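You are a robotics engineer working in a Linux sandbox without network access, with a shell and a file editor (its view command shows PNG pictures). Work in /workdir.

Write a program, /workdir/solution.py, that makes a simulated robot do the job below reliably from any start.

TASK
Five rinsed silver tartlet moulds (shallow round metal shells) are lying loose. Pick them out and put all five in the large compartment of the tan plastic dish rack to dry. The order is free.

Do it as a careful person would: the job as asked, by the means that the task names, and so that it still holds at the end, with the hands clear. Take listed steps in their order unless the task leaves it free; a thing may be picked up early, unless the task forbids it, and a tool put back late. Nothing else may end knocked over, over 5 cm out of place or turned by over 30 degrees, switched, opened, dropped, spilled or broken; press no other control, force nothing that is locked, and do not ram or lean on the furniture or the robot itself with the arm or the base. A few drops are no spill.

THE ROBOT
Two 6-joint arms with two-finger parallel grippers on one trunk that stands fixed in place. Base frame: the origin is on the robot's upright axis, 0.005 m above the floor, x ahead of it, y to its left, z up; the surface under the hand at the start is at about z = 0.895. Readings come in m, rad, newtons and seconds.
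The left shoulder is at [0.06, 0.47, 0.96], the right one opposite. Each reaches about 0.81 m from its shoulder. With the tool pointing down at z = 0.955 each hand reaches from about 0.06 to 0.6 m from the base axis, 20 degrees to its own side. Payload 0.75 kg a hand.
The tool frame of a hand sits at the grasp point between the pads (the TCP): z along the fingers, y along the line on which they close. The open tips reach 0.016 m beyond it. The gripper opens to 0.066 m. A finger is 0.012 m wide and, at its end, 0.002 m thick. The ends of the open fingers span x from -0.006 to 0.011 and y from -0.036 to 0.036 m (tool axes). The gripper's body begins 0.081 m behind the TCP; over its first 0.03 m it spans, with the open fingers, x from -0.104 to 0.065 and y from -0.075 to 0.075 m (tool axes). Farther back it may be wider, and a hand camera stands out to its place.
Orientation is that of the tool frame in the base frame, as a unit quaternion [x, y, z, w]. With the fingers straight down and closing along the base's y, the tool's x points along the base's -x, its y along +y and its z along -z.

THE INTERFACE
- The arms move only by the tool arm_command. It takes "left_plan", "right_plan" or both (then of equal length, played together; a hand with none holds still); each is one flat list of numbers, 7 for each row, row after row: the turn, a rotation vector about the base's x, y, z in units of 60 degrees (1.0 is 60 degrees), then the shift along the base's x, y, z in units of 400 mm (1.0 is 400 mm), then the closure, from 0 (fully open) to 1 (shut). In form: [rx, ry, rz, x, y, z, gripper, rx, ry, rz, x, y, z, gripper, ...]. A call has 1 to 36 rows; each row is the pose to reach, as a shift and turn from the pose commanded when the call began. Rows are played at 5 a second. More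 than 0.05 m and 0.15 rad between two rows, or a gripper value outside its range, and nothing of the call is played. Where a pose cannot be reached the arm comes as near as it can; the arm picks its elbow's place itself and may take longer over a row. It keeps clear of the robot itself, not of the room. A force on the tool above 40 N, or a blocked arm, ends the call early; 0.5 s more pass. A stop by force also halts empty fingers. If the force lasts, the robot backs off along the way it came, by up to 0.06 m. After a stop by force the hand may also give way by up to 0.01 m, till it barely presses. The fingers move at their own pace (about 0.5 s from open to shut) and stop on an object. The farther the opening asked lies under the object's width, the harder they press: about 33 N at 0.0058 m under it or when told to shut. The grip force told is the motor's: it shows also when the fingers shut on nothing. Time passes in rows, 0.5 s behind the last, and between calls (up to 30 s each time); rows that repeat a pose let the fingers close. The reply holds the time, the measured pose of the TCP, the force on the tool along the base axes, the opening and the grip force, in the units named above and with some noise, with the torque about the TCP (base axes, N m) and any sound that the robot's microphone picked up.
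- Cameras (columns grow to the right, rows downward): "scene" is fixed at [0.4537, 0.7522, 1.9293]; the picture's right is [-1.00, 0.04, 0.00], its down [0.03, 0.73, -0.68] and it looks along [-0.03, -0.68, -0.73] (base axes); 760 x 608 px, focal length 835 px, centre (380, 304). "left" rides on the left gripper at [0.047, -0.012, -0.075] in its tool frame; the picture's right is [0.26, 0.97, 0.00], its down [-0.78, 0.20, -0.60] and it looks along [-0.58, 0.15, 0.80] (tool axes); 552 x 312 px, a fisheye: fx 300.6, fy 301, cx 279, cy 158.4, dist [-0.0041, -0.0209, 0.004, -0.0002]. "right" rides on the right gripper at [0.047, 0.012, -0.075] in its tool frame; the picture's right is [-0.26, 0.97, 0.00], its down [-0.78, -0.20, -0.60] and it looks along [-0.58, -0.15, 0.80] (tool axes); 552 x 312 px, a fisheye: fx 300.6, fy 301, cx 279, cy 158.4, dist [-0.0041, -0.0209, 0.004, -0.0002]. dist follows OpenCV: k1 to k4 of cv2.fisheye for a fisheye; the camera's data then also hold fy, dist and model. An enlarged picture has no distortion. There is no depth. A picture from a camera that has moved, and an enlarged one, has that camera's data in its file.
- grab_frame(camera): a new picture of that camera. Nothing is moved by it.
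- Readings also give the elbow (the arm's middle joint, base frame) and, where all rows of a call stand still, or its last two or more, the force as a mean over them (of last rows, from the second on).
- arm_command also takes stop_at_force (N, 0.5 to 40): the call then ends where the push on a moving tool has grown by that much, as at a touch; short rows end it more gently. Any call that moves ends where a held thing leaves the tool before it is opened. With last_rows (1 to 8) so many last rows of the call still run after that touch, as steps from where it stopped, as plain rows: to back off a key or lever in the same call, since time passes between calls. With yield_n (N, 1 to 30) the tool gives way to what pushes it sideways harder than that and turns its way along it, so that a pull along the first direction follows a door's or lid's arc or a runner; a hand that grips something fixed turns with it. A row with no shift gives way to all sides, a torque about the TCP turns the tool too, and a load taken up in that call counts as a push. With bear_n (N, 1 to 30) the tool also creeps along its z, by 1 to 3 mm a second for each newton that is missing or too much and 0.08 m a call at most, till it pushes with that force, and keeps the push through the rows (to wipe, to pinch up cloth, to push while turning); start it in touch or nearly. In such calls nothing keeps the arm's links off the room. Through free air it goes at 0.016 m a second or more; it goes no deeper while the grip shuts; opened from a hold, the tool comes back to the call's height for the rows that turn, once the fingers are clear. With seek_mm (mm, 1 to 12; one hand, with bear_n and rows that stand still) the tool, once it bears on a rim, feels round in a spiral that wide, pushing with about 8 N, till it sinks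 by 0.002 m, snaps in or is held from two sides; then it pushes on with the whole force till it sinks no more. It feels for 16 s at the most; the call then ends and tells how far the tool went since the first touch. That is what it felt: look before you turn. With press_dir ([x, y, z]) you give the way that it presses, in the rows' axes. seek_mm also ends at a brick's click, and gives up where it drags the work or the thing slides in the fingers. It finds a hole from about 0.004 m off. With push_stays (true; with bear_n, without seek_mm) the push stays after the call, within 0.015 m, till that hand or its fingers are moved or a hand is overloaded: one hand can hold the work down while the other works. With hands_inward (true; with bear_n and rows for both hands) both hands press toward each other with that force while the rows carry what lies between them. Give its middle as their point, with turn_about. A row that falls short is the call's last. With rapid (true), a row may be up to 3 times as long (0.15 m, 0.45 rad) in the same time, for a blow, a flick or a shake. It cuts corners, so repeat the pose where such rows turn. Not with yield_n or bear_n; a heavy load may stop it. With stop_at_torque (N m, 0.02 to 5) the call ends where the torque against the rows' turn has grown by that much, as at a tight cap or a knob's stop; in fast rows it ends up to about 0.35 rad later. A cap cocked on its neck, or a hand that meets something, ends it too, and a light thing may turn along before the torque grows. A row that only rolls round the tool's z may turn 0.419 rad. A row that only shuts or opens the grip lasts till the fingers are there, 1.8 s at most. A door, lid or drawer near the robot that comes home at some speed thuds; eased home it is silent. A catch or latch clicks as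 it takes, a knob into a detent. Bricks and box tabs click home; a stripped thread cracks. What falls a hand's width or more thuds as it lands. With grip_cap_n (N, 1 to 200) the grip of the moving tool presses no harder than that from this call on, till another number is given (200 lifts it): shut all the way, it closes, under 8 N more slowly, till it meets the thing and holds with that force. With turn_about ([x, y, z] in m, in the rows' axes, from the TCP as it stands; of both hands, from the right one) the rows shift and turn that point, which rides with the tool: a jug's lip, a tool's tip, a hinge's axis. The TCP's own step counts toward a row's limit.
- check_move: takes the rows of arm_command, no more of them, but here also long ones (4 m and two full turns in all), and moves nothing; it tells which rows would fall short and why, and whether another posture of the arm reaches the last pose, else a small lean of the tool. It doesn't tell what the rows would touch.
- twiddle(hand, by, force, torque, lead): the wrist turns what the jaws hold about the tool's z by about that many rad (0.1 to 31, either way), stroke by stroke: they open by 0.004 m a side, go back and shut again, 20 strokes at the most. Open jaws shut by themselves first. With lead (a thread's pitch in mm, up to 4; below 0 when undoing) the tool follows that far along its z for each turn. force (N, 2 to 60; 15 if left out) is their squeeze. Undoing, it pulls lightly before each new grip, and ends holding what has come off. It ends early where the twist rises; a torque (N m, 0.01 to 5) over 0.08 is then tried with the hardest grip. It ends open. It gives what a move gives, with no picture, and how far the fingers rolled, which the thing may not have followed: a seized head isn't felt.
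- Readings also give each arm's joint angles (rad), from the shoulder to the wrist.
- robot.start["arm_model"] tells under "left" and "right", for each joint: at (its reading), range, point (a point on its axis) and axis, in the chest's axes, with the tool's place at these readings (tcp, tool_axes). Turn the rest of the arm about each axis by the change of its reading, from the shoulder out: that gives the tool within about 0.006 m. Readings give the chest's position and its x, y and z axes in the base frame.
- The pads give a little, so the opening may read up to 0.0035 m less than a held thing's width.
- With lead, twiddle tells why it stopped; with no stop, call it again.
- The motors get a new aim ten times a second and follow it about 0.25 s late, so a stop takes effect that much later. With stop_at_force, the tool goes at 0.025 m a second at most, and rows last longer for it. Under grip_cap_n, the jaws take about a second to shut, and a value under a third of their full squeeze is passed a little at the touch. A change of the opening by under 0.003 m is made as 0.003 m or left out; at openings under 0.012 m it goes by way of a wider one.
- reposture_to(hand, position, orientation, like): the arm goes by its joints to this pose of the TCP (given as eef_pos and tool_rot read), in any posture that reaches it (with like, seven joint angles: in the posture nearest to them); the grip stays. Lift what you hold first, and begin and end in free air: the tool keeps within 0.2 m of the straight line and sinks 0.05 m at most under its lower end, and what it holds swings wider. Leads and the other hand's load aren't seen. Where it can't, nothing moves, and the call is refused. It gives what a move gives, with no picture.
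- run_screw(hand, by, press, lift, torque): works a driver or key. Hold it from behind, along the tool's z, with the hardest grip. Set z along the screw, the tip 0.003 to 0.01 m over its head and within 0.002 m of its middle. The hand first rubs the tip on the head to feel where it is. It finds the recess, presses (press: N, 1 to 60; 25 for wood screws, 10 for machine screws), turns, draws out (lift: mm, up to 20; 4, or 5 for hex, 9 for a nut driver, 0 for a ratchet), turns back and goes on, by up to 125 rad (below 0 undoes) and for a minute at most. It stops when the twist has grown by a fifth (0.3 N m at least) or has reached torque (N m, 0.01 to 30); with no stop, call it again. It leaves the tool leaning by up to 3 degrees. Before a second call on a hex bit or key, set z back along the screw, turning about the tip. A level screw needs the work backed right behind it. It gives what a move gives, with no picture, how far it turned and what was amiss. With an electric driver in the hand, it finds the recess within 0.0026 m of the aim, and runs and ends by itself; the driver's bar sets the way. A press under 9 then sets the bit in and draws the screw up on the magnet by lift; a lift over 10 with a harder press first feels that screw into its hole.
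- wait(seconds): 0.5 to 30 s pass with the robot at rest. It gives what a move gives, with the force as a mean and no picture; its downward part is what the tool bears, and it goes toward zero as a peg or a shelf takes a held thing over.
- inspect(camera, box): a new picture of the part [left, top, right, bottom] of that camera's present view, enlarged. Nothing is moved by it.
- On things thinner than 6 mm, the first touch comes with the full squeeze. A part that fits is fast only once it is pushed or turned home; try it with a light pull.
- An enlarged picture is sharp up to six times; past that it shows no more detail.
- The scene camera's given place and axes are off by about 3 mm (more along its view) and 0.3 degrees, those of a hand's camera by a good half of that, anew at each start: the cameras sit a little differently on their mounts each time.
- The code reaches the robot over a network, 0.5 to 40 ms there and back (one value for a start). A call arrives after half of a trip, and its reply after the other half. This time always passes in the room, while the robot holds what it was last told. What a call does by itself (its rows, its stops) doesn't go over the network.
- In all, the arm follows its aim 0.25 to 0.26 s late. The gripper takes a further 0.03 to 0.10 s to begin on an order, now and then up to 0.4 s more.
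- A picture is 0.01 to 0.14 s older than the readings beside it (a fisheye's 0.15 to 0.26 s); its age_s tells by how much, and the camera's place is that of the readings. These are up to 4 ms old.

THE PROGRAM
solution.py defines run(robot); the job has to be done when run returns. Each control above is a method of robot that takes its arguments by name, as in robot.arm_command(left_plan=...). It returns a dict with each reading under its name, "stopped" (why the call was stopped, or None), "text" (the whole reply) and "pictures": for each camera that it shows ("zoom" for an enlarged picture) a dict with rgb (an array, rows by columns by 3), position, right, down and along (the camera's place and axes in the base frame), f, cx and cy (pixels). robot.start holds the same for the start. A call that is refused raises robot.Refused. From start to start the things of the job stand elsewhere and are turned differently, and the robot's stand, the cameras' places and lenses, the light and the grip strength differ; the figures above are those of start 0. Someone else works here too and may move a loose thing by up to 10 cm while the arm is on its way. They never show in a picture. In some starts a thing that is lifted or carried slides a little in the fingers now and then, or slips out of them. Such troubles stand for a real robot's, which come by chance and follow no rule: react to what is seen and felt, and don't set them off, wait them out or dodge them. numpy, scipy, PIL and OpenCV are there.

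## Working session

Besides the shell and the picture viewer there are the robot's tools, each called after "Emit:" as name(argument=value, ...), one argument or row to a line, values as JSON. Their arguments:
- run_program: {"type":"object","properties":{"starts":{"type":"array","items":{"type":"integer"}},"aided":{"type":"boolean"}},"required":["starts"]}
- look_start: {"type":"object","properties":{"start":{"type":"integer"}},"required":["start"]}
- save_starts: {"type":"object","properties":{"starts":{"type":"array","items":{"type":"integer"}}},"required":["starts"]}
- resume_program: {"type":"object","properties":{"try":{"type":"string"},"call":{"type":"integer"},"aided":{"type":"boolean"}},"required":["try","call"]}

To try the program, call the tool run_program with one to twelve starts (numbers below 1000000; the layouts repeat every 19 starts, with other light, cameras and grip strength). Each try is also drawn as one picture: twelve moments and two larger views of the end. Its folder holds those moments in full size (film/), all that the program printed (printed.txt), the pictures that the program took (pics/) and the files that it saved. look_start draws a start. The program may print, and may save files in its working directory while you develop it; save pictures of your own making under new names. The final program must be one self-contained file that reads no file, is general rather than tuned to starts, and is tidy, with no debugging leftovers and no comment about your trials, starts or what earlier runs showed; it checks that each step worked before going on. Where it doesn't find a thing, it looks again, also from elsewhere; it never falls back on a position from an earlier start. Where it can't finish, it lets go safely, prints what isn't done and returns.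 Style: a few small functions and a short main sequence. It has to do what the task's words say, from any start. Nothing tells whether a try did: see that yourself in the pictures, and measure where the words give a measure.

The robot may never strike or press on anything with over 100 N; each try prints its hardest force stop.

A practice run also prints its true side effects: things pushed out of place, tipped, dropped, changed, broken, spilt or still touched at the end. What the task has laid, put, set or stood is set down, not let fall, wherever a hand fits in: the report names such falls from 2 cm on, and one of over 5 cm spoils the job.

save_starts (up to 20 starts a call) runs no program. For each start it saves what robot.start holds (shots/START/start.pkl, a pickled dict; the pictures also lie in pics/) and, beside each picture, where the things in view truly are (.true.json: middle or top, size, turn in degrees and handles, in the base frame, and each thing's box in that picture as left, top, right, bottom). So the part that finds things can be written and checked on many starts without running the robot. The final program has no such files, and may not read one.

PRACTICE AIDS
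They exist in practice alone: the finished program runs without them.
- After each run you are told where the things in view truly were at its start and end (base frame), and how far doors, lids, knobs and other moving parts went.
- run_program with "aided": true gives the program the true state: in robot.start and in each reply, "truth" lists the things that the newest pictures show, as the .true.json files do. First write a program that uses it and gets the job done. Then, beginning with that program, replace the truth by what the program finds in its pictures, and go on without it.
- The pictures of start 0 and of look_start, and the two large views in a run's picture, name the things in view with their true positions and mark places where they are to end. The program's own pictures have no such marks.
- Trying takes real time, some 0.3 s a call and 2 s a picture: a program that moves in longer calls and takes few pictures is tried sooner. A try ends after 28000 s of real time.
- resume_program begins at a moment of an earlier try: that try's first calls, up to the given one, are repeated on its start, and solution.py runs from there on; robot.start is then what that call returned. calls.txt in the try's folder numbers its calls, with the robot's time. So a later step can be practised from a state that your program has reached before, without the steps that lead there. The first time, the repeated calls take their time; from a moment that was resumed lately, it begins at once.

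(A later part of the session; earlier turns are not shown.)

View /workdir/pics/ml.png

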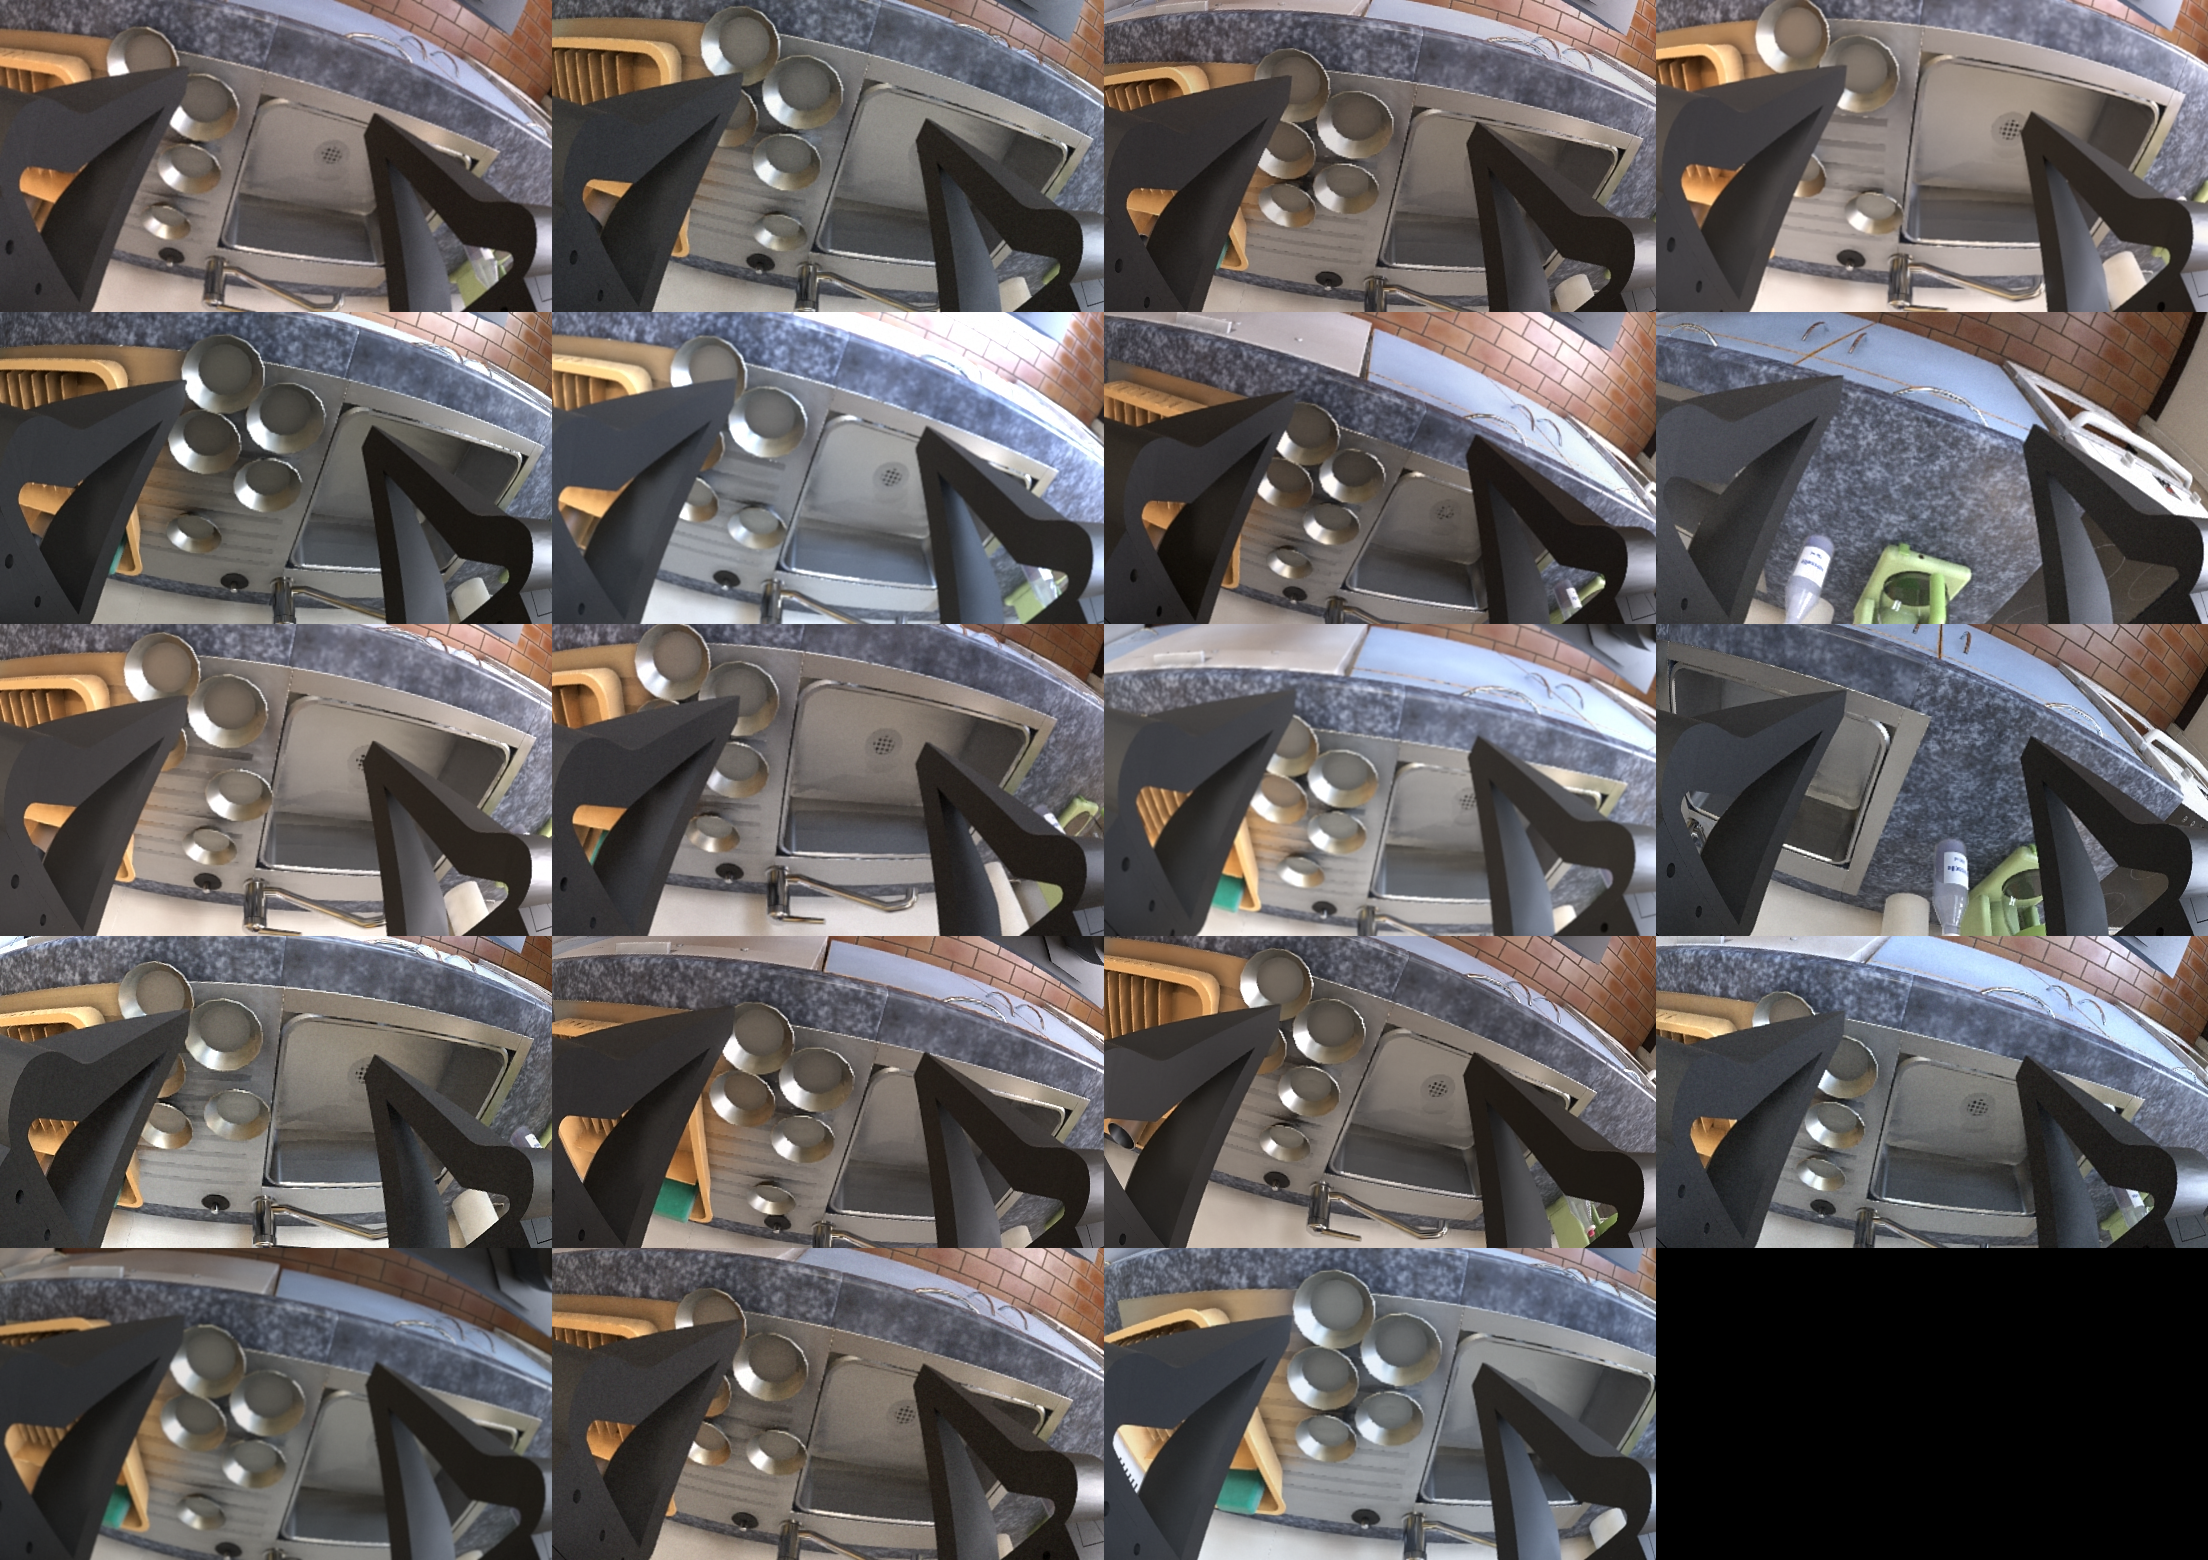

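```bash
cd /workdir; python -c "
import pickle,json,numpy as np
for s in range(19):
    st=pickle.load(open(f'shots/{s}/start.pkl','rb'))
    T={}
    for c in ['scene','left','right']:
        for t in json.load(open(f'shots/{s}/pics/000_{c}.true.json'))['things']:
            T[(t['name'],tuple(t.get('centre',t.get('top'))))]=t
    print(s,'L',st['left_eef_pos'],'R',st['right_eef_pos'],'cam',st['pictures']['scene']['position'],st['pictures']['scene']['f'])
    print('   rack',[t for k,t in T.items() if k[0]=='dish rack'], [ (t['pivot']) for k,t in T.items() if k[0]=='microwave door'], [ (t['axis']) for k,t in T.items() if k[0]=='microwave power dial'])
    print('   ',[t['centre'] for k,t in T.items() if k[0]=='tartlet mould'], set(tuple(t['size']) for k,t in T.items() if k[0]=='tartlet mould'))
    print('   ',sorted(set(k[0] for k in T)-{'tartlet mould','dish rack','microwave door','microwave power dial','microwave timer dial','chopping board','cheese board'}))
"; pip list 2>/dev/null
```

```text
0 L [0.2802, 0.2182, 1.162] R [0.3002, -0.4705, 1.1576] cam [0.4537 0.7522 1.9293] 835.2
   rack [{'name': 'dish rack', 'top': [0.523, -0.132, 0.902], 'size': [0.26, 0.22], 'yaw': -89.0}] [[0.55, -0.349, 1.033]] [[1.0, 0.01, 0.0]]
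    [[0.388, 0.088, 0.91], [0.43, 0.17, 0.91], [0.482, 0.075, 0.91], [0.535, 0.168, 0.91], [0.673, 0.139, 0.91]] {(0.096, 0.096, 0.024)}
    []
1 L [0.2756, 0.2237, 1.1737] R [0.2999, -0.4703, 1.158] cam [ 0.3867 -0.7131  1.7634] 835.2
   rack [{'name': 'dish rack', 'top': [0.468, -0.095, 0.914], 'size': [0.26, 0.22], 'yaw': -89.0}] [[0.498, -0.311, 1.044]] []
    [[0.33, 0.123, 0.921], [0.371, 0.205, 0.921], [0.424, 0.112, 0.921], [0.475, 0.205, 0.921], [0.624, 0.217, 0.921]] {(0.096, 0.096, 0.024)}
    ['microwave turntable']
2 L [0.2866, 0.2089, 1.1629] R [0.3, -0.4699, 1.1574] cam [0.5877 0.4285 1.7531] 665.8
   rack [{'name': 'dish rack', 'top': [0.518, -0.126, 0.902], 'size': [0.26, 0.22], 'yaw': -80.0}] [[0.572, -0.305, 1.033]] [[1.0, 0.08, 0.0]]
    [[0.383, 0.12, 0.91], [0.419, 0.205, 0.91], [0.477, 0.114, 0.91], [0.524, 0.21, 0.91], [0.581, 0.124, 0.91]] {(0.096, 0.096, 0.024)}
    []
3 L [0.2892, 0.2039, 1.1604] R [0.3005, -0.4703, 1.1575] cam [ 0.0807 -0.6406  1.7144] 750.9
   rack [{'name': 'dish rack', 'top': [0.501, -0.144, 0.901], 'size': [0.26, 0.22], 'yaw': -84.0}] [[0.549, -0.357, 1.031]] []
    [[0.345, 0.061, 0.908], [0.378, 0.146, 0.908], [0.438, 0.058, 0.908], [0.597, 0.197, 0.908], [0.542, 0.072, 0.908]] {(0.096, 0.096, 0.024)}
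    ['tap spout']
4 L [0.2694, 0.2315, 1.1665] R [0.3002, -0.47, 1.1574] cam [ 0.1008 -0.6565  1.7216] 672.7
   rack [{'name': 'dish rack', 'top': [0.447, -0.08, 0.905], 'size': [0.26, 0.22], 'yaw': -92.0}] [[0.476, -0.255, 1.036]] []
    [[0.336, 0.189, 0.913], [0.381, 0.269, 0.913], [0.428, 0.172, 0.913], [0.485, 0.262, 0.913], [0.606, 0.156, 0.913]] {(0.096, 0.096, 0.024)}
    ['microwave turntable']
5 L [0.28, 0.2175, 1.1608] R [0.2998, -0.47, 1.1571] cam [0.463  0.4623 1.7711] 597.6
   rack [{'name': 'dish rack', 'top': [0.478, -0.124, 0.901], 'size': [0.26, 0.22], 'yaw': -94.0}] [[0.488, -0.342, 1.031]] [[1.0, -0.07, 0.0]]
    [[0.361, 0.106, 0.909], [0.408, 0.184, 0.909], [0.453, 0.086, 0.909], [0.595, 0.19, 0.909], [0.557, 0.081, 0.909]] {(0.096, 0.096, 0.024)}
    ['microwave turntable']
6 L [0.2929, 0.2006, 1.1955] R [0.3003, -0.4701, 1.157] cam [0.6573 0.574  1.6328] 668.9
   rack [{'name': 'dish rack', 'top': [0.558, -0.09, 0.912], 'size': [0.26, 0.22], 'yaw': -96.0}] [[0.561, -0.308, 1.042]] [[1.0, -0.1, 0.0]]
    [[0.447, 0.143, 0.92], [0.498, 0.22, 0.92], [0.539, 0.121, 0.92], [0.602, 0.208, 0.92], [0.735, 0.145, 0.92]] {(0.096, 0.096, 0.024)}
    []
7 L [0.3002, 0.4706, 1.1659] R [0.2749, -0.3157, 1.1699] cam [ 0.3021 -0.9951  1.7052] 694.2
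   rack [{'name': 'dish rack', 'top': [0.513, -0.559, 0.91], 'size': [0.26, 0.22], 'yaw': -96.0}, {'name': 'dish rack', 'centre': [0.553, -0.563, 0.945], 'size': [0.31, 0.35, 0.078], 'yaw': -96.0, 'tilt': 0, 'foot_top_z': [0.906, 0.984], 'box': [44, 113, 278, 290]}] [] []
    [[0.403, -0.326, 0.917], [0.453, -0.249, 0.917], [0.494, -0.348, 0.917], [0.573, -0.231, 0.917], [0.698, -0.292, 0.917]] {(0.096, 0.096, 0.024)}
    ['coffee jug', 'coffee maker switch', 'washing-up liquid bottle', 'washing-up liquid cap']
8 L [0.2758, 0.2226, 1.167] R [0.3002, -0.4701, 1.158] cam [0.5673 0.5463 1.6466] 644.0
   rack [{'name': 'dish rack', 'top': [0.476, -0.121, 0.907], 'size': [0.26, 0.22], 'yaw': -88.0}] [[0.507, -0.337, 1.037]] [[1.0, 0.03, 0.0]]
    [[0.338, 0.096, 0.914], [0.378, 0.179, 0.914], [0.431, 0.085, 0.914], [0.502, 0.208, 0.914], [0.625, 0.17, 0.914]] {(0.096, 0.096, 0.024)}
    ['microwave turntable']
9 L [0.2912, 0.3013, 1.1638] R [0.3002, -0.4701, 1.1577] cam [ 0.2291 -0.6698  1.7088] 835.2
   rack [{'name': 'dish rack', 'top': [0.517, -0.043, 0.904], 'size': [0.26, 0.22], 'yaw': -85.0}] [[0.559, -0.257, 1.034]] [[1.0, 0.08, 0.0]]
    [[0.367, 0.167, 0.912], [0.403, 0.251, 0.912], [0.461, 0.161, 0.912], [0.508, 0.257, 0.912], [0.648, 0.229, 0.912]] {(0.096, 0.096, 0.024)}
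    []
10 L [0.2595, 0.1306, 1.1615] R [0.3001, -0.4702, 1.1571] cam [0.5686 0.473  1.6568] 707.1
   rack [{'name': 'dish rack', 'top': [0.572, -0.174, 0.903], 'size': [0.26, 0.22], 'yaw': -84.0}] [[0.618, -0.387, 1.033]] []
    [[0.417, 0.033, 0.911], [0.451, 0.118, 0.911], [0.511, 0.029, 0.911], [0.555, 0.126, 0.911], [0.681, 0.075, 0.911]] {(0.096, 0.096, 0.024)}
    []
11 L [0.3007, 0.4704, 1.1744] R [0.2848, -0.2115, 1.1764] cam [0.7302 0.6633 1.7912] 835.2
   rack [{'name': 'dish rack', 'top': [0.454, -0.367, 0.915], 'size': [0.26, 0.22], 'yaw': -87.0}, {'name': 'dish rack', 'centre': [0.493, -0.364, 0.95], 'size': [0.31, 0.35, 0.078], 'yaw': -87.0, 'tilt': 0, 'foot_top_z': [0.911, 0.989], 'box': [59, 69, 352, 313]}] [] []
    [[0.366, -0.093, 0.923], [0.418, -0.017, 0.923], [0.457, -0.117, 0.923], [0.589, -0.017, 0.923], [0.561, -0.127, 0.923]] {(0.096, 0.096, 0.024)}
    ['scouring pad', 'steel beaker', 'washing-up liquid bottle', 'washing-up liquid cap']
12 L [0.2913, 0.2024, 1.1567] R [0.2754, -0.0926, 1.1554] cam [0.5473 0.7062 1.515 ] 721.0
   rack [{'name': 'dish rack', 'top': [0.523, -0.127, 0.897], 'size': [0.26, 0.22], 'yaw': -85.0}, {'name': 'dish rack', 'centre': [0.563, -0.123, 0.932], 'size': [0.31, 0.35, 0.078], 'yaw': -85.0, 'tilt': 0, 'foot_top_z': [0.893, 0.971], 'box': [178, 87, 423, 296]}] [] []
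    [[0.371, 0.081, 0.905], [0.406, 0.166, 0.905], [0.465, 0.076, 0.905], [0.527, 0.198, 0.905], [0.569, 0.088, 0.905]] {(0.096, 0.096, 0.024)}
    ['eco button', 'scouring pad']
13 L [0.2685, 0.1114, 1.163] R [0.2769, -0.0872, 1.1632] cam [ 0.3761 -0.7675  2.0355] 835.2
   rack [{'name': 'dish rack', 'top': [0.522, -0.173, 0.905], 'size': [0.26, 0.22], 'yaw': -87.0}, {'name': 'dish rack', 'centre': [0.562, -0.171, 0.94], 'size': [0.31, 0.35, 0.078], 'yaw': -87.0, 'tilt': 0, 'foot_top_z': [0.901, 0.979], 'box': [123, 99, 374, 299]}] [] []
    [[0.38, 0.042, 0.912], [0.419, 0.125, 0.912], [0.474, 0.033, 0.912], [0.524, 0.127, 0.912], [0.694, 0.097, 0.912]] {(0.096, 0.096, 0.024)}
    ['scouring pad']
14 L [0.2675, 0.2328, 1.1881] R [0.3002, -0.4703, 1.1575] cam [0.2574 0.6244 2.0816] 835.2
   rack [{'name': 'dish rack', 'top': [0.47, -0.098, 0.897], 'size': [0.26, 0.22], 'yaw': -95.0}] [[0.477, -0.316, 1.028]] [[1.0, -0.08, 0.0]]
    [[0.356, 0.133, 0.905], [0.405, 0.211, 0.905], [0.448, 0.112, 0.905], [0.509, 0.2, 0.905], [0.637, 0.171, 0.905]] {(0.096, 0.096, 0.024)}
    ['microwave turntable']
15 L [0.304, 0.1833, 1.173] R [0.2666, -0.1142, 1.1734] cam [0.5082 0.5215 1.7004] 726.7
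   rack [{'name': 'dish rack', 'top': [0.58, -0.173, 0.913], 'size': [0.26, 0.22], 'yaw': -87.0}, {'name': 'dish rack', 'centre': [0.62, -0.171, 0.948], 'size': [0.31, 0.35, 0.078], 'yaw': -87.0, 'tilt': 0, 'foot_top_z': [0.909, 0.987], 'box': [182, 134, 414, 305]}] [] []
    [[0.438, 0.043, 0.921], [0.477, 0.126, 0.921], [0.531, 0.033, 0.921], [0.582, 0.128, 0.921], [0.713, 0.114, 0.921]] {(0.096, 0.096, 0.024)}
    []
16 L [0.2697, 0.1081, 1.1599] R [0.2777, -0.0851, 1.1605] cam [0.3393 0.5504 1.6105] 659.7
   rack [{'name': 'dish rack', 'top': [0.499, -0.211, 0.901], 'size': [0.26, 0.22], 'yaw': -79.0}, {'name': 'dish rack', 'centre': [0.539, -0.203, 0.936], 'size': [0.31, 0.35, 0.078], 'yaw': -79.0, 'tilt': 0, 'foot_top_z': [0.897, 0.975], 'box': [91, 90, 379, 306]}] [] []
    [[0.38, 0.042, 0.909], [0.416, 0.127, 0.909], [0.473, 0.036, 0.909], [0.521, 0.131, 0.909], [0.667, 0.064, 0.909]] {(0.096, 0.096, 0.024)}
    ['scouring pad', 'steel beaker']
17 L [0.307, 0.177, 1.157] R [0.261, -0.1268, 1.1557] cam [0.3117 0.844  1.8917] 835.2
   rack [{'name': 'dish rack', 'top': [0.501, -0.196, 0.897], 'size': [0.26, 0.22], 'yaw': -95.0}, {'name': 'dish rack', 'centre': [0.54, -0.199, 0.932], 'size': [0.31, 0.35, 0.078], 'yaw': -95.0, 'tilt': 0, 'foot_top_z': [0.893, 0.971], 'box': [139, 111, 400, 303]}] [] []
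    [[0.387, 0.036, 0.905], [0.437, 0.113, 0.905], [0.479, 0.015, 0.905], [0.581, 0.126, 0.905], [0.583, 0.008, 0.905]] {(0.096, 0.096, 0.024)}
    ['eco button']
18 L [0.2779, 0.221, 1.1735] R [0.3001, -0.4702, 1.158] cam [0.3183 0.648  1.5764] 634.6
   rack [{'name': 'dish rack', 'top': [0.505, -0.102, 0.913], 'size': [0.26, 0.22], 'yaw': -76.0}] [[0.528, -0.271, 1.043]] [[1.0, 0.07, 0.0]]
    [[0.341, 0.154, 0.921], [0.377, 0.239, 0.921], [0.434, 0.148, 0.921], [0.482, 0.244, 0.921], [0.538, 0.158, 0.921]] {(0.096, 0.096, 0.024)}
    []
```

```bash
cd /workdir; cat > solution.py <<'E'
import numpy as np, pickle
def run(robot):
    print(robot.start.keys(), [a for a in dir(robot) if not a.startswith('_')])
    r=robot.inspect(camera='scene',box=[300,395,455,525]); print(r['text']); print({k:(v if k!='rgb' else v.shape) for k,v in r['pictures']['zoom'].items()})
    r=robot.inspect(camera='scene',box=[150,210,430,420])
    r=robot.inspect(camera='left',box=[100,0,280,200]); print({k:(v if k!='rgb' else v.shape) for k,v in r['pictures']['zoom'].items()})
    rows=[]
    for i in range(1,13):
        rows+= [0,0,-1.5*i/12, 0,0,-0.1*i/12, 1]
    print(robot.check_move(left_plan=rows))
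    r=robot.arm_command(left_plan=rows); print(r['text'], r.keys(), r['pictures'].keys())
    r=robot.inspect(camera='scene',box=[400,230,660,480])
    rows=[]
    for i in range(1,13):
        rows+= [0,0,0, 0.25*i/12,0.8*i/12,0, 0]
    r=robot.arm_command(right_plan=rows); print(r['text'])
    r=robot.grab_frame(camera='right'); print(r['text'],r.keys())
    print(r['truth'])
E
```

```text
(no output)
```

Emit:
run_program(
  starts=[0],
  aided=true,
)

```text
start 0: the program ran to its end; ended at 6 s after 8 calls; force stops 0; side effects: none; picture: runs/002_start0/film.png
truly, at the start (base frame, m): tartlet mould middle [0.388, 0.088, 0.91], turned -92.0 degrees; dish rack top [0.523, -0.132, 0.902], turned -89.0 degrees; tartlet mould middle [0.43, 0.17, 0.91], turned -89.0 degrees; tartlet mould middle [0.482, 0.075, 0.91], turned -89.0 degrees; tartlet mould middle [0.535, 0.168, 0.91], turned -89.0 degrees; tartlet mould middle [0.673, 0.139, 0.91], turned 89.0 degrees; microwave door middle [0.566, -0.515, 1.039], turned to 0.0 degrees (shut 0.0, open 100.0); microwave power dial middle [0.541, -0.74, 1.093], turned to 180.0 degrees (shut 0.0, open 180.0); microwave timer dial middle [0.541, -0.74, 0.994], turned to 0.0 degrees (shut 0.0, open 300.0); chopping board middle [0.688, -0.565, 1.177], turned -87.0 degrees; cheese board middle [0.688, -0.565, 1.192], turned -92.0 degrees
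truly, at the end (base frame, m): tartlet mould middle [0.388, 0.088, 0.91], turned -92.0 degrees; dish rack top [0.523, -0.132, 0.902], turned -89.0 degrees; tartlet mould middle [0.43, 0.17, 0.91], turned -89.0 degrees; tartlet mould middle [0.482, 0.075, 0.91], turned -89.0 degrees; tartlet mould middle [0.535, 0.168, 0.91], turned -89.0 degrees; tartlet mould middle [0.673, 0.139, 0.91], turned 89.0 degrees; dish rack middle [0.563, -0.132, 0.937], turned -89.0 degrees; steel beaker middle [0.681, -0.15, 0.955], turned -89.0 degrees; scouring pad middle [0.677, -0.035, 0.96], turned -89.0 degrees; microwave door middle [0.566, -0.515, 1.039], turned to 0.0 degrees (shut 0.0, open 100.0); eco button middle [0.318, -0.124, 0.717], slid to -0.0 (shut 0.0, open 0.003)
truly, parts that move: microwave door turns from 0 (shut) to 100 (open) degrees: 0 at the start, 0 to 0 on the way, 0 at the end; microwave power dial turns from 0 (shut) to 180 (open) degrees: 180 at the start, 180 to 180 on the way, 180 at the end; microwave timer dial turns from 0 (shut) to 300 (open) degrees: 0 at the start, 0 to 0 on the way, 0 at the end; eco button slides from 0 (shut) to 3 (open) mm: -0 at the start, -0 to -0 on the way, -0 at the end
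[0.2, 0.31, 0.01]
left_width: 0.0
left_gripper_force: 25.2
left_joint angles: [0.852, -0.038, 0.0, 1.422, 0.005, 1.789, -0.721]
left_elbow: [0.0922, 0.4341, 1.2621]
right_eef_pos: [0.3957, -0.1653, 1.1545]
right_tool_rot: [0.0, 1.0, -0.005, -0.004]
right_ft_force: [-16.0, -15.5, -15.4]
right_wrist_torque: [0.19, -0.28, -0.03]
right_width: 0.066
right_gripper_force: 0.0
right_joint angles: [0.738, 0.562, 0.0, 0.398, -0.003, 2.196, 0.735]
right_elbow: [0.216, -0.3279, 1.1822]
right hand out of reach, approached as far as the arm can: row 12 (row 12: joint 5 at its end (1 is at the shoulder); short by 0.013 m and 0.0 rad)
right joints allow a turn about the tool's z of: [2.269, -3.665]
chest position: [0.0001, -0.0, 0.9601]
chest axes: [[1.0, 0.0, 0.0], [0.0, 1.0, 0.0], [0.0, 0.0, 1.0]]
taken dict_keys(['stopped', 'text', 'taken', 'truth', 'pictures'])
[{'name': 'tartlet mould', 'centre': [0.388, 0.088, 0.91], 'size': [0.096, 0.096, 0.024], 'yaw': -92.0, 'tilt': 0, 'foot_top_z': [0.898, 0.922]}, {'name': 'dish rack', 'top': [0.523, -0.132, 0.902], 'size': [0.26, 0.22], 'yaw': -89.0}, {'name': 'tartlet mould', 'centre': [0.43, 0.17, 0.91], 'size': [0.096, 0.096, 0.024], 'yaw': -89.0, 'tilt': 0, 'foot_top_z': [0.898, 0.922]}, {'name': 'tartlet mould', 'centre': [0.482, 0.075, 0.91], 'size': [0.096, 0.096, 0.024], 'yaw': -89.0, 'tilt': 0, 'foot_top_z': [0.898, 0.922]}, {'name': 'tartlet mould', 'centre': [0.535, 0.168, 0.91], 'size': [0.096, 0.096, 0.024], 'yaw': -89.0, 'tilt': 0, 'foot_top_z': [0.898, 0.922]}, {'name': 'tartlet mould', 'centre': [0.673, 0.139, 0.91], 'size': [0.096, 0.096, 0.024], 'yaw': 89.0, 'tilt': 0, 'foot_top_z': [0.898, 0.922]}, {'name': 'dish rack', 'centre': [0.563, -0.132, 0.937], 'size': [0.31, 0.35, 0.078], 'yaw': -89.0, 'tilt': 0, 'foot_top_z': [0.898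, 0.976]}, {'name': 'steel beaker', 'centre': [0.681, -0.15, 0.955], 'size': [0.068, 0.068, 0.105], 'yaw': -89.0, 'tilt': 0, 'foot_top_z': [0.902, 1.007]}, {'name': 'scouring pad', 'centre': [0.677, -0.035, 0.96], 'size': [0.075, 0.028, 0.115], 'yaw': -89.0, 'tilt': 0, 'foot_top_z': [0.902, 1.017]}, {'name': 'microwave door', 'centre': [0.566, -0.515, 1.039], 'handles': [[0.515, -0.656, 1.039]], 'moves': 'turns', 'axis': [0.0, 0.0, -1.0], 'pivot': [0.55, -0.349, 1.033], 'now': 0.0, 'shut_open': [0.0, 100.0]}, {'name': 'eco button', 'centre': [0.318, -0.124, 0.717], 'handles': [[0.316, -0.124, 0.717]], 'moves': 'slides', 'axis': [1.0, 0.01, 0.0], 'now': -0.0, 'shut_open': [0.0, 0.003]}]
```

```bash
cd /workdir/runs/002_start0; ls . pics; cat calls.txt | cut -c1-200; head -c 3500 printed.txt
```

```text
.:
calls.txt
film
film.png
pics
printed.txt
solution.py

pics:
000_left.json
000_left.png
000_right.json
000_right.png
000_scene.json
000_scene.png
001_zoom.json
001_zoom.png
002_zoom.json
002_zoom.png
003_zoom.json
003_zoom.png
006_zoom.json
006_zoom.png
009_right.json
009_right.png
1 0.0 s inspect
2 0.1 s inspect
3 0.1 s inspect
4 0.2 s check_move
5 3.1 s arm_command
6 3.2 s inspect
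7 6.2 s arm_command
8 6.3 s grab_frame
dict_keys(['stopped', 'text', 'time_s', 'left_eef_pos', 'left_tool_rot', 'left_ft_force', 'left_wrist_torque', 'left_width', 'left_gripper_force', 'left_joint angles', 'left_elbow', 'right_eef_pos', 'right_tool_rot', 'right_ft_force', 'right_wrist_torque', 'right_width', 'right_gripper_force', 'right_joint angles', 'right_elbow', 'chest position', 'chest axes', 'truth', 'pictures', 'arm_model']) ['Refused', 'start']
4.68 times; it has an f, cx and cy of its own
{'position': array([0.4537, 0.7522, 1.9293]), 'right': array([-0.9993,  0.0383,  0.    ]), 'down': array([ 0.0281,  0.732 , -0.6807]), 'along': array([-0.0261, -0.6802, -0.7325]), 'f': 3906.3, 'cx': 391.7, 'cy': -425.6, 'age_s': 0.084, 'rgb': (608, 760, 3)}
{'position': array([0.2337, 0.2048, 1.2376]), 'right': array([-0.2551,  0.9668,  0.01  ]), 'down': array([0.7797, 0.1996, 0.5935]), 'along': array([ 0.5718,  0.1592, -0.8048]), 'f': 653.0, 'cx': 528.0, 'cy': 447.7, 'age_s': 0.238, 'rgb': (552, 552, 3)}
{'stopped': None, 'text': 'every row is in reach', 'every row is in reach': '', 'truth': [{'name': 'tartlet mould', 'centre': [0.388, 0.088, 0.91], 'size': [0.096, 0.096, 0.024], 'yaw': -92.0, 'tilt': 0, 'foot_top_z': [0.898, 0.922]}, {'name': 'dish rack', 'top': [0.523, -0.132, 0.902], 'size': [0.26, 0.22], 'yaw': -89.0}, {'name': 'tartlet mould', 'centre': [0.43, 0.17, 0.91], 'size': [0.096, 0.096, 0.024], 'yaw': -89.0, 'tilt': 0, 'foot_top_z': [0.898, 0.922]}, {'name': 'tartlet mould', 'centre': [0.482, 0.075, 0.91], 'size': [0.096, 0.096, 0.024], 'yaw': -89.0, 'tilt': 0, 'foot_top_z': [0.898, 0.922]}, {'name': 'tartlet mould', 'centre': [0.535, 0.168, 0.91], 'size': [0.096, 0.096, 0.024], 'yaw': -89.0, 'tilt': 0, 'foot_top_z': [0.898, 0.922]}, {'name': 'tartlet mould', 'centre':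 [0.673, 0.139, 0.91], 'size': [0.096, 0.096, 0.024], 'yaw': 89.0, 'tilt': 0, 'foot_top_z': [0.898, 0.922]}, {'name': 'microwave door', 'centre': [0.566, -0.515, 1.039], 'handles': [[0.515, -0.656, 1.039]], 'moves': 'turns', 'axis': [0.0, 0.0, -1.0], 'pivot': [0.55, -0.349, 1.033], 'now': 0.0, 'shut_open': [0.0, 100.0]}, {'name': 'microwave power dial', 'centre': [0.541, -0.74, 1.093], 'handles': [[0.541, -0.74, 1.093]], 'moves': 'turns', 'axis': [1.0, 0.01, 0.0], 'pivot': [0.554, -0.74, 1.093], 'now': 180.0, 'shut_open': [0.0, 180.0]}, {'name': 'microwave timer dial', 'centre': [0.541, -0.74, 0.994], 'handles': [[0.541, -0.74, 0.994]], 'moves': 'turns', 'axis': [1.0, 0.01, 0.0], 'pivot': [0.554, -0.74, 0.994], 'now': 0.0, 'shut_open': [0.0, 300.0]}, {'name': 'chopping board', 'centre': [0.688, -0.565, 1.177], 'size': [0.38, 0.26, 0.014], 'yaw': -87.0, 'tilt': 0, 'foot_top_z': [1.17, 1.185]}, {'name': 'cheese board', 'centre': [0.688, -0.565, 1.192], 'size': [0.33, 0.22, 0.014], 'yaw': -92.0, 'tilt': 0, 'foot_top_z': [1.185, 1.199]}], 'pictures': {}}
time_s: 3.1
left_eef_pos: [0.2809, 0.2161, 1.1182]
left_tool_rot: [0.706, 0.708, -0.002, -0.015]
left_ft_force: [10.2, -11.5, 9.4]
left_wrist_torque: [0.19, 0.31, 0.0]
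left_width: 0.0
left_gripper_force: 26.1
left_joint angles: [0.852, -0.038, 0.0, 1.422, 0.005, 1.791, -0.716]
left_elbow: [0.0922, 0.4341, 1.2621]
right_eef_pos: [0.3002, -0.4705, 1.1576]
right_tool_rot: [0.0, 1.0, -0.001, -0.005]
right_ft_force: [-0.3, -0.4, -1.9]
right_wrist_torque: [0.1, -0.29, 0.03]
right_width: 0.066
right_gripper_force: 0.1
right_joint angles: [0.0, -0.337, 0.0, 1.587, -0.002, 1.901, -0.003]
right_elbow: [0.017, -0.47, 1.2632]
left joints allow a turn about the tool's
```

```bash
cd /workdir; cat > mont.py <<'E'
import sys
from PIL import Image
def mont(files,out,cols=3,scale=1.0):
    ims=[Image.open(f).convert('RGB') if isinstance(f,str) else Image.fromarray(f) for f in files]
    if scale!=1: ims=[i.resize((int(i.width*scale),int(i.height*scale)),Image.LANCZOS) for i in ims]
    w=max(i.width for i in ims);h=max(i.height for i in ims)
    cols=min(cols,len(ims))
    W=Image.new('RGB',(w*cols,h*((len(ims)+cols-1)//cols)))
    for k,i in enumerate(ims): W.paste(i,(w*(k%cols),h*(k//cols)))
    W.save(out)
if __name__=='__main__':
    mont(sys.argv[3:],'/workdir/pics/v.png',int(sys.argv[1]),float(sys.argv[2]))
E
cd runs/002_start0/pics; python /workdir/mont.py 3 1 001_zoom.png 002_zoom.png 003_zoom.png 006_zoom.png 009_right.png; tail -n +20 ../printed.txt | cut -c1-200 | head -12
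```

```text
right_gripper_force: 0.1
right_joint angles: [0.0, -0.337, 0.0, 1.587, -0.002, 1.901, -0.003]
right_elbow: [0.017, -0.47, 1.2632]
left joints allow a turn about the tool's z of: [2.269, -3.665]
chest position: [0.0001, -0.0, 0.9601]
chest axes: [[1.0, 0.0, 0.0], [0.0, 1.0, 0.0], [0.0, 0.0, 1.0]] dict_keys(['stopped', 'text', 'time_s', 'left_eef_pos', 'left_tool_rot', 'left_ft_force', 'left_wrist_torque', 'left_width', 'left_gripp
time_s: 6.2
left_eef_pos: [0.2809, 0.2162, 1.1182]
left_tool_rot: [0.708, 0.707, -0.002, -0.015]
left_ft_force: [10.3, -10.9, 9.3]
left_wrist_torque: [0.2, 0.31, 0.01]
left_width: 0.0
```

View /workdir/pics/v.png

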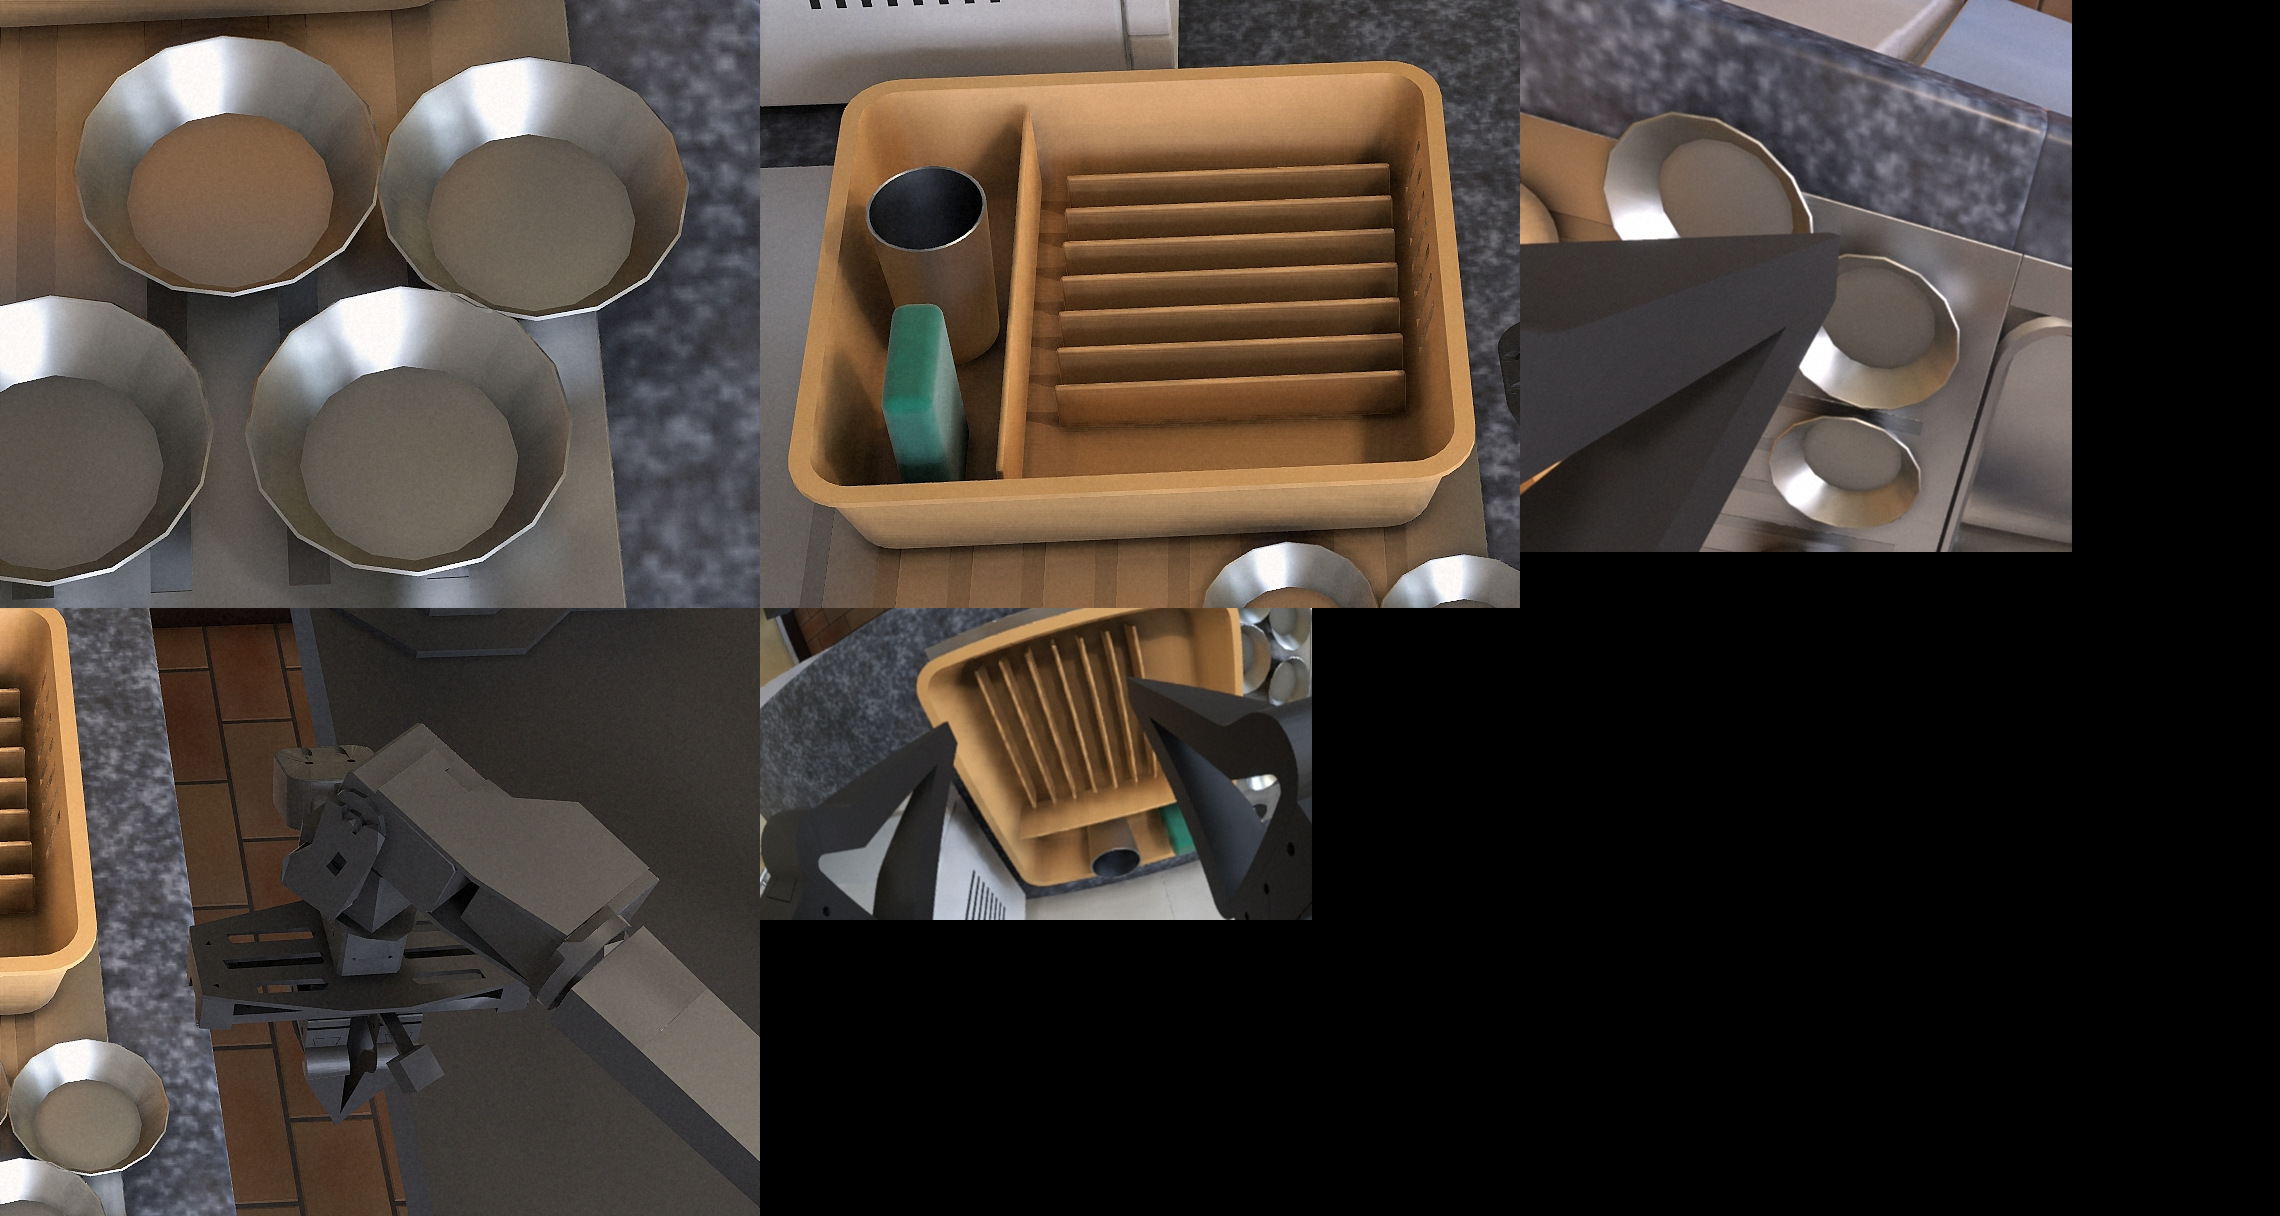

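```bash
cd /workdir; cat > dev.py <<'E'
import json,numpy as np,cv2,pickle
from PIL import Image
np.set_printoptions(precision=4,suppress=True,linewidth=160)
def load(p):
    p=p[:-4] if p.endswith('.png') else p
    c=json.load(open(p+'.json'))
    for k in ['position','right','down','along','dist']:
        if k in c: c[k]=np.array(c[k],float)
    c['rgb']=np.array(Image.open(p+'.png').convert('RGB'))
    return c
def ray(c,u,v):
    return c['right']*(u-c['cx'])/c['f']+c['down']*(v-c['cy'])/c['f']+c['along']
def hit(c,u,v,z):
    d=ray(c,u,v); return c['position']+d*(z-c['position'][2])/d[2]
E
python -c "
from dev import *
c=load('runs/002_start0/pics/002_zoom')
z=0.976
for n,(u,v) in dict(far_out=(380,70),far_in=(380,81),near_in=(380,470),near_out=(380,489),l_out=(55,300),l_in=(71,300),r_in=(681,270),r_out=(698,270)).items(): print(n,hit(c,u,v,z))
# first rib: bottom-left (299,426), top-left (297,385); bottom-right (645,412) top-right (644,371)
for u,v in [(299,426),(645,412)]: print('ribfoot',hit(c,u,v,0.902))
for z in [0.925,0.93,0.935,0.94]:
    print(z,hit(c,297,386,z),hit(c,644,372,z))
for u,v in [(297,385),(299,348),(301,312),(303,277),(305,242),(307,209),(309,177)]: print(hit(c,u,v,0.934))
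for z in [0.96,0.965,0.97]: print('div',hit(c,268,110,z),hit(c,240,472,z))
print('divfoot',hit(c,263,476,0.902))
c=load('runs/002_start0/pics/001_zoom')
for u,v in [(247,432),(571,428),(405,286),(420,575)]: print(hit(c,u,v,0.922))
for u,v in [(301,464),(518,458),(408,366),(412,561)]: print(hit(c,u,v,0.900))
"
python -c "
from PIL import Image, ImageEnhance
import numpy as np
a=np.array(Image.open('/workdir/runs/002_start0/pics/006_zoom.png').convert('RGB')).astype(float)
a=np.clip(255*(a/130)**0.7,0,255).astype('uint8')[100:540,160:600]
Image.fromarray(a).resize((880,880),Image.LANCZOS).save('/workdir/pics/v.png')"
```

```text
far_out [ 0.566  -0.3133  0.976 ]
far_in [ 0.5656 -0.3031  0.976 ]
near_in [0.5549 0.004  0.976 ]
near_out [0.5545 0.0167 0.976 ]
l_out [ 0.7437 -0.1254  0.976 ]
l_in [ 0.7346 -0.125   0.976 ]
r_in [ 0.387 -0.135  0.976]
r_out [ 0.3773 -0.1346  0.976 ]
ribfoot [ 0.611  -0.0883  0.902 ]
ribfoot [ 0.4092 -0.0911  0.902 ]
0.925 [ 0.6104 -0.0994  0.925 ] [ 0.4094 -0.1023  0.925 ]
0.93 [ 0.6096 -0.0951  0.93  ] [ 0.4097 -0.0981  0.93  ]
0.935 [ 0.6089 -0.0909  0.935 ] [ 0.4099 -0.0938  0.935 ]
0.94 [ 0.6081 -0.0867  0.94  ] [ 0.4101 -0.0895  0.94  ]
[ 0.6091 -0.0925  0.934 ]
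[ 0.6096 -0.1206  0.934 ]
[ 0.6101 -0.1488  0.934 ]
[ 0.6105 -0.177   0.934 ]
[ 0.611  -0.2061  0.934 ]
[ 0.6114 -0.2342  0.934 ]
[ 0.6117 -0.2622  0.934 ]
div [ 0.6366 -0.2965  0.96  ] [ 0.6321 -0.0101  0.96  ]
div [ 0.6357 -0.2911  0.965 ] [ 0.6312 -0.0062  0.965 ]
div [ 0.6347 -0.2857  0.97  ] [ 0.6303 -0.0022  0.97  ]
divfoot [ 0.6294 -0.0523  0.902 ]
[0.4732 0.1572 0.922 ]
[0.3785 0.1595 0.922 ]
[0.425  0.1092 0.922 ]
[0.4247 0.2052 0.922 ]
[0.4578 0.1556 0.9   ]
[0.3933 0.1561 0.9   ]
[0.4246 0.1235 0.9   ]
[0.4262 0.1887 0.9   ]
```

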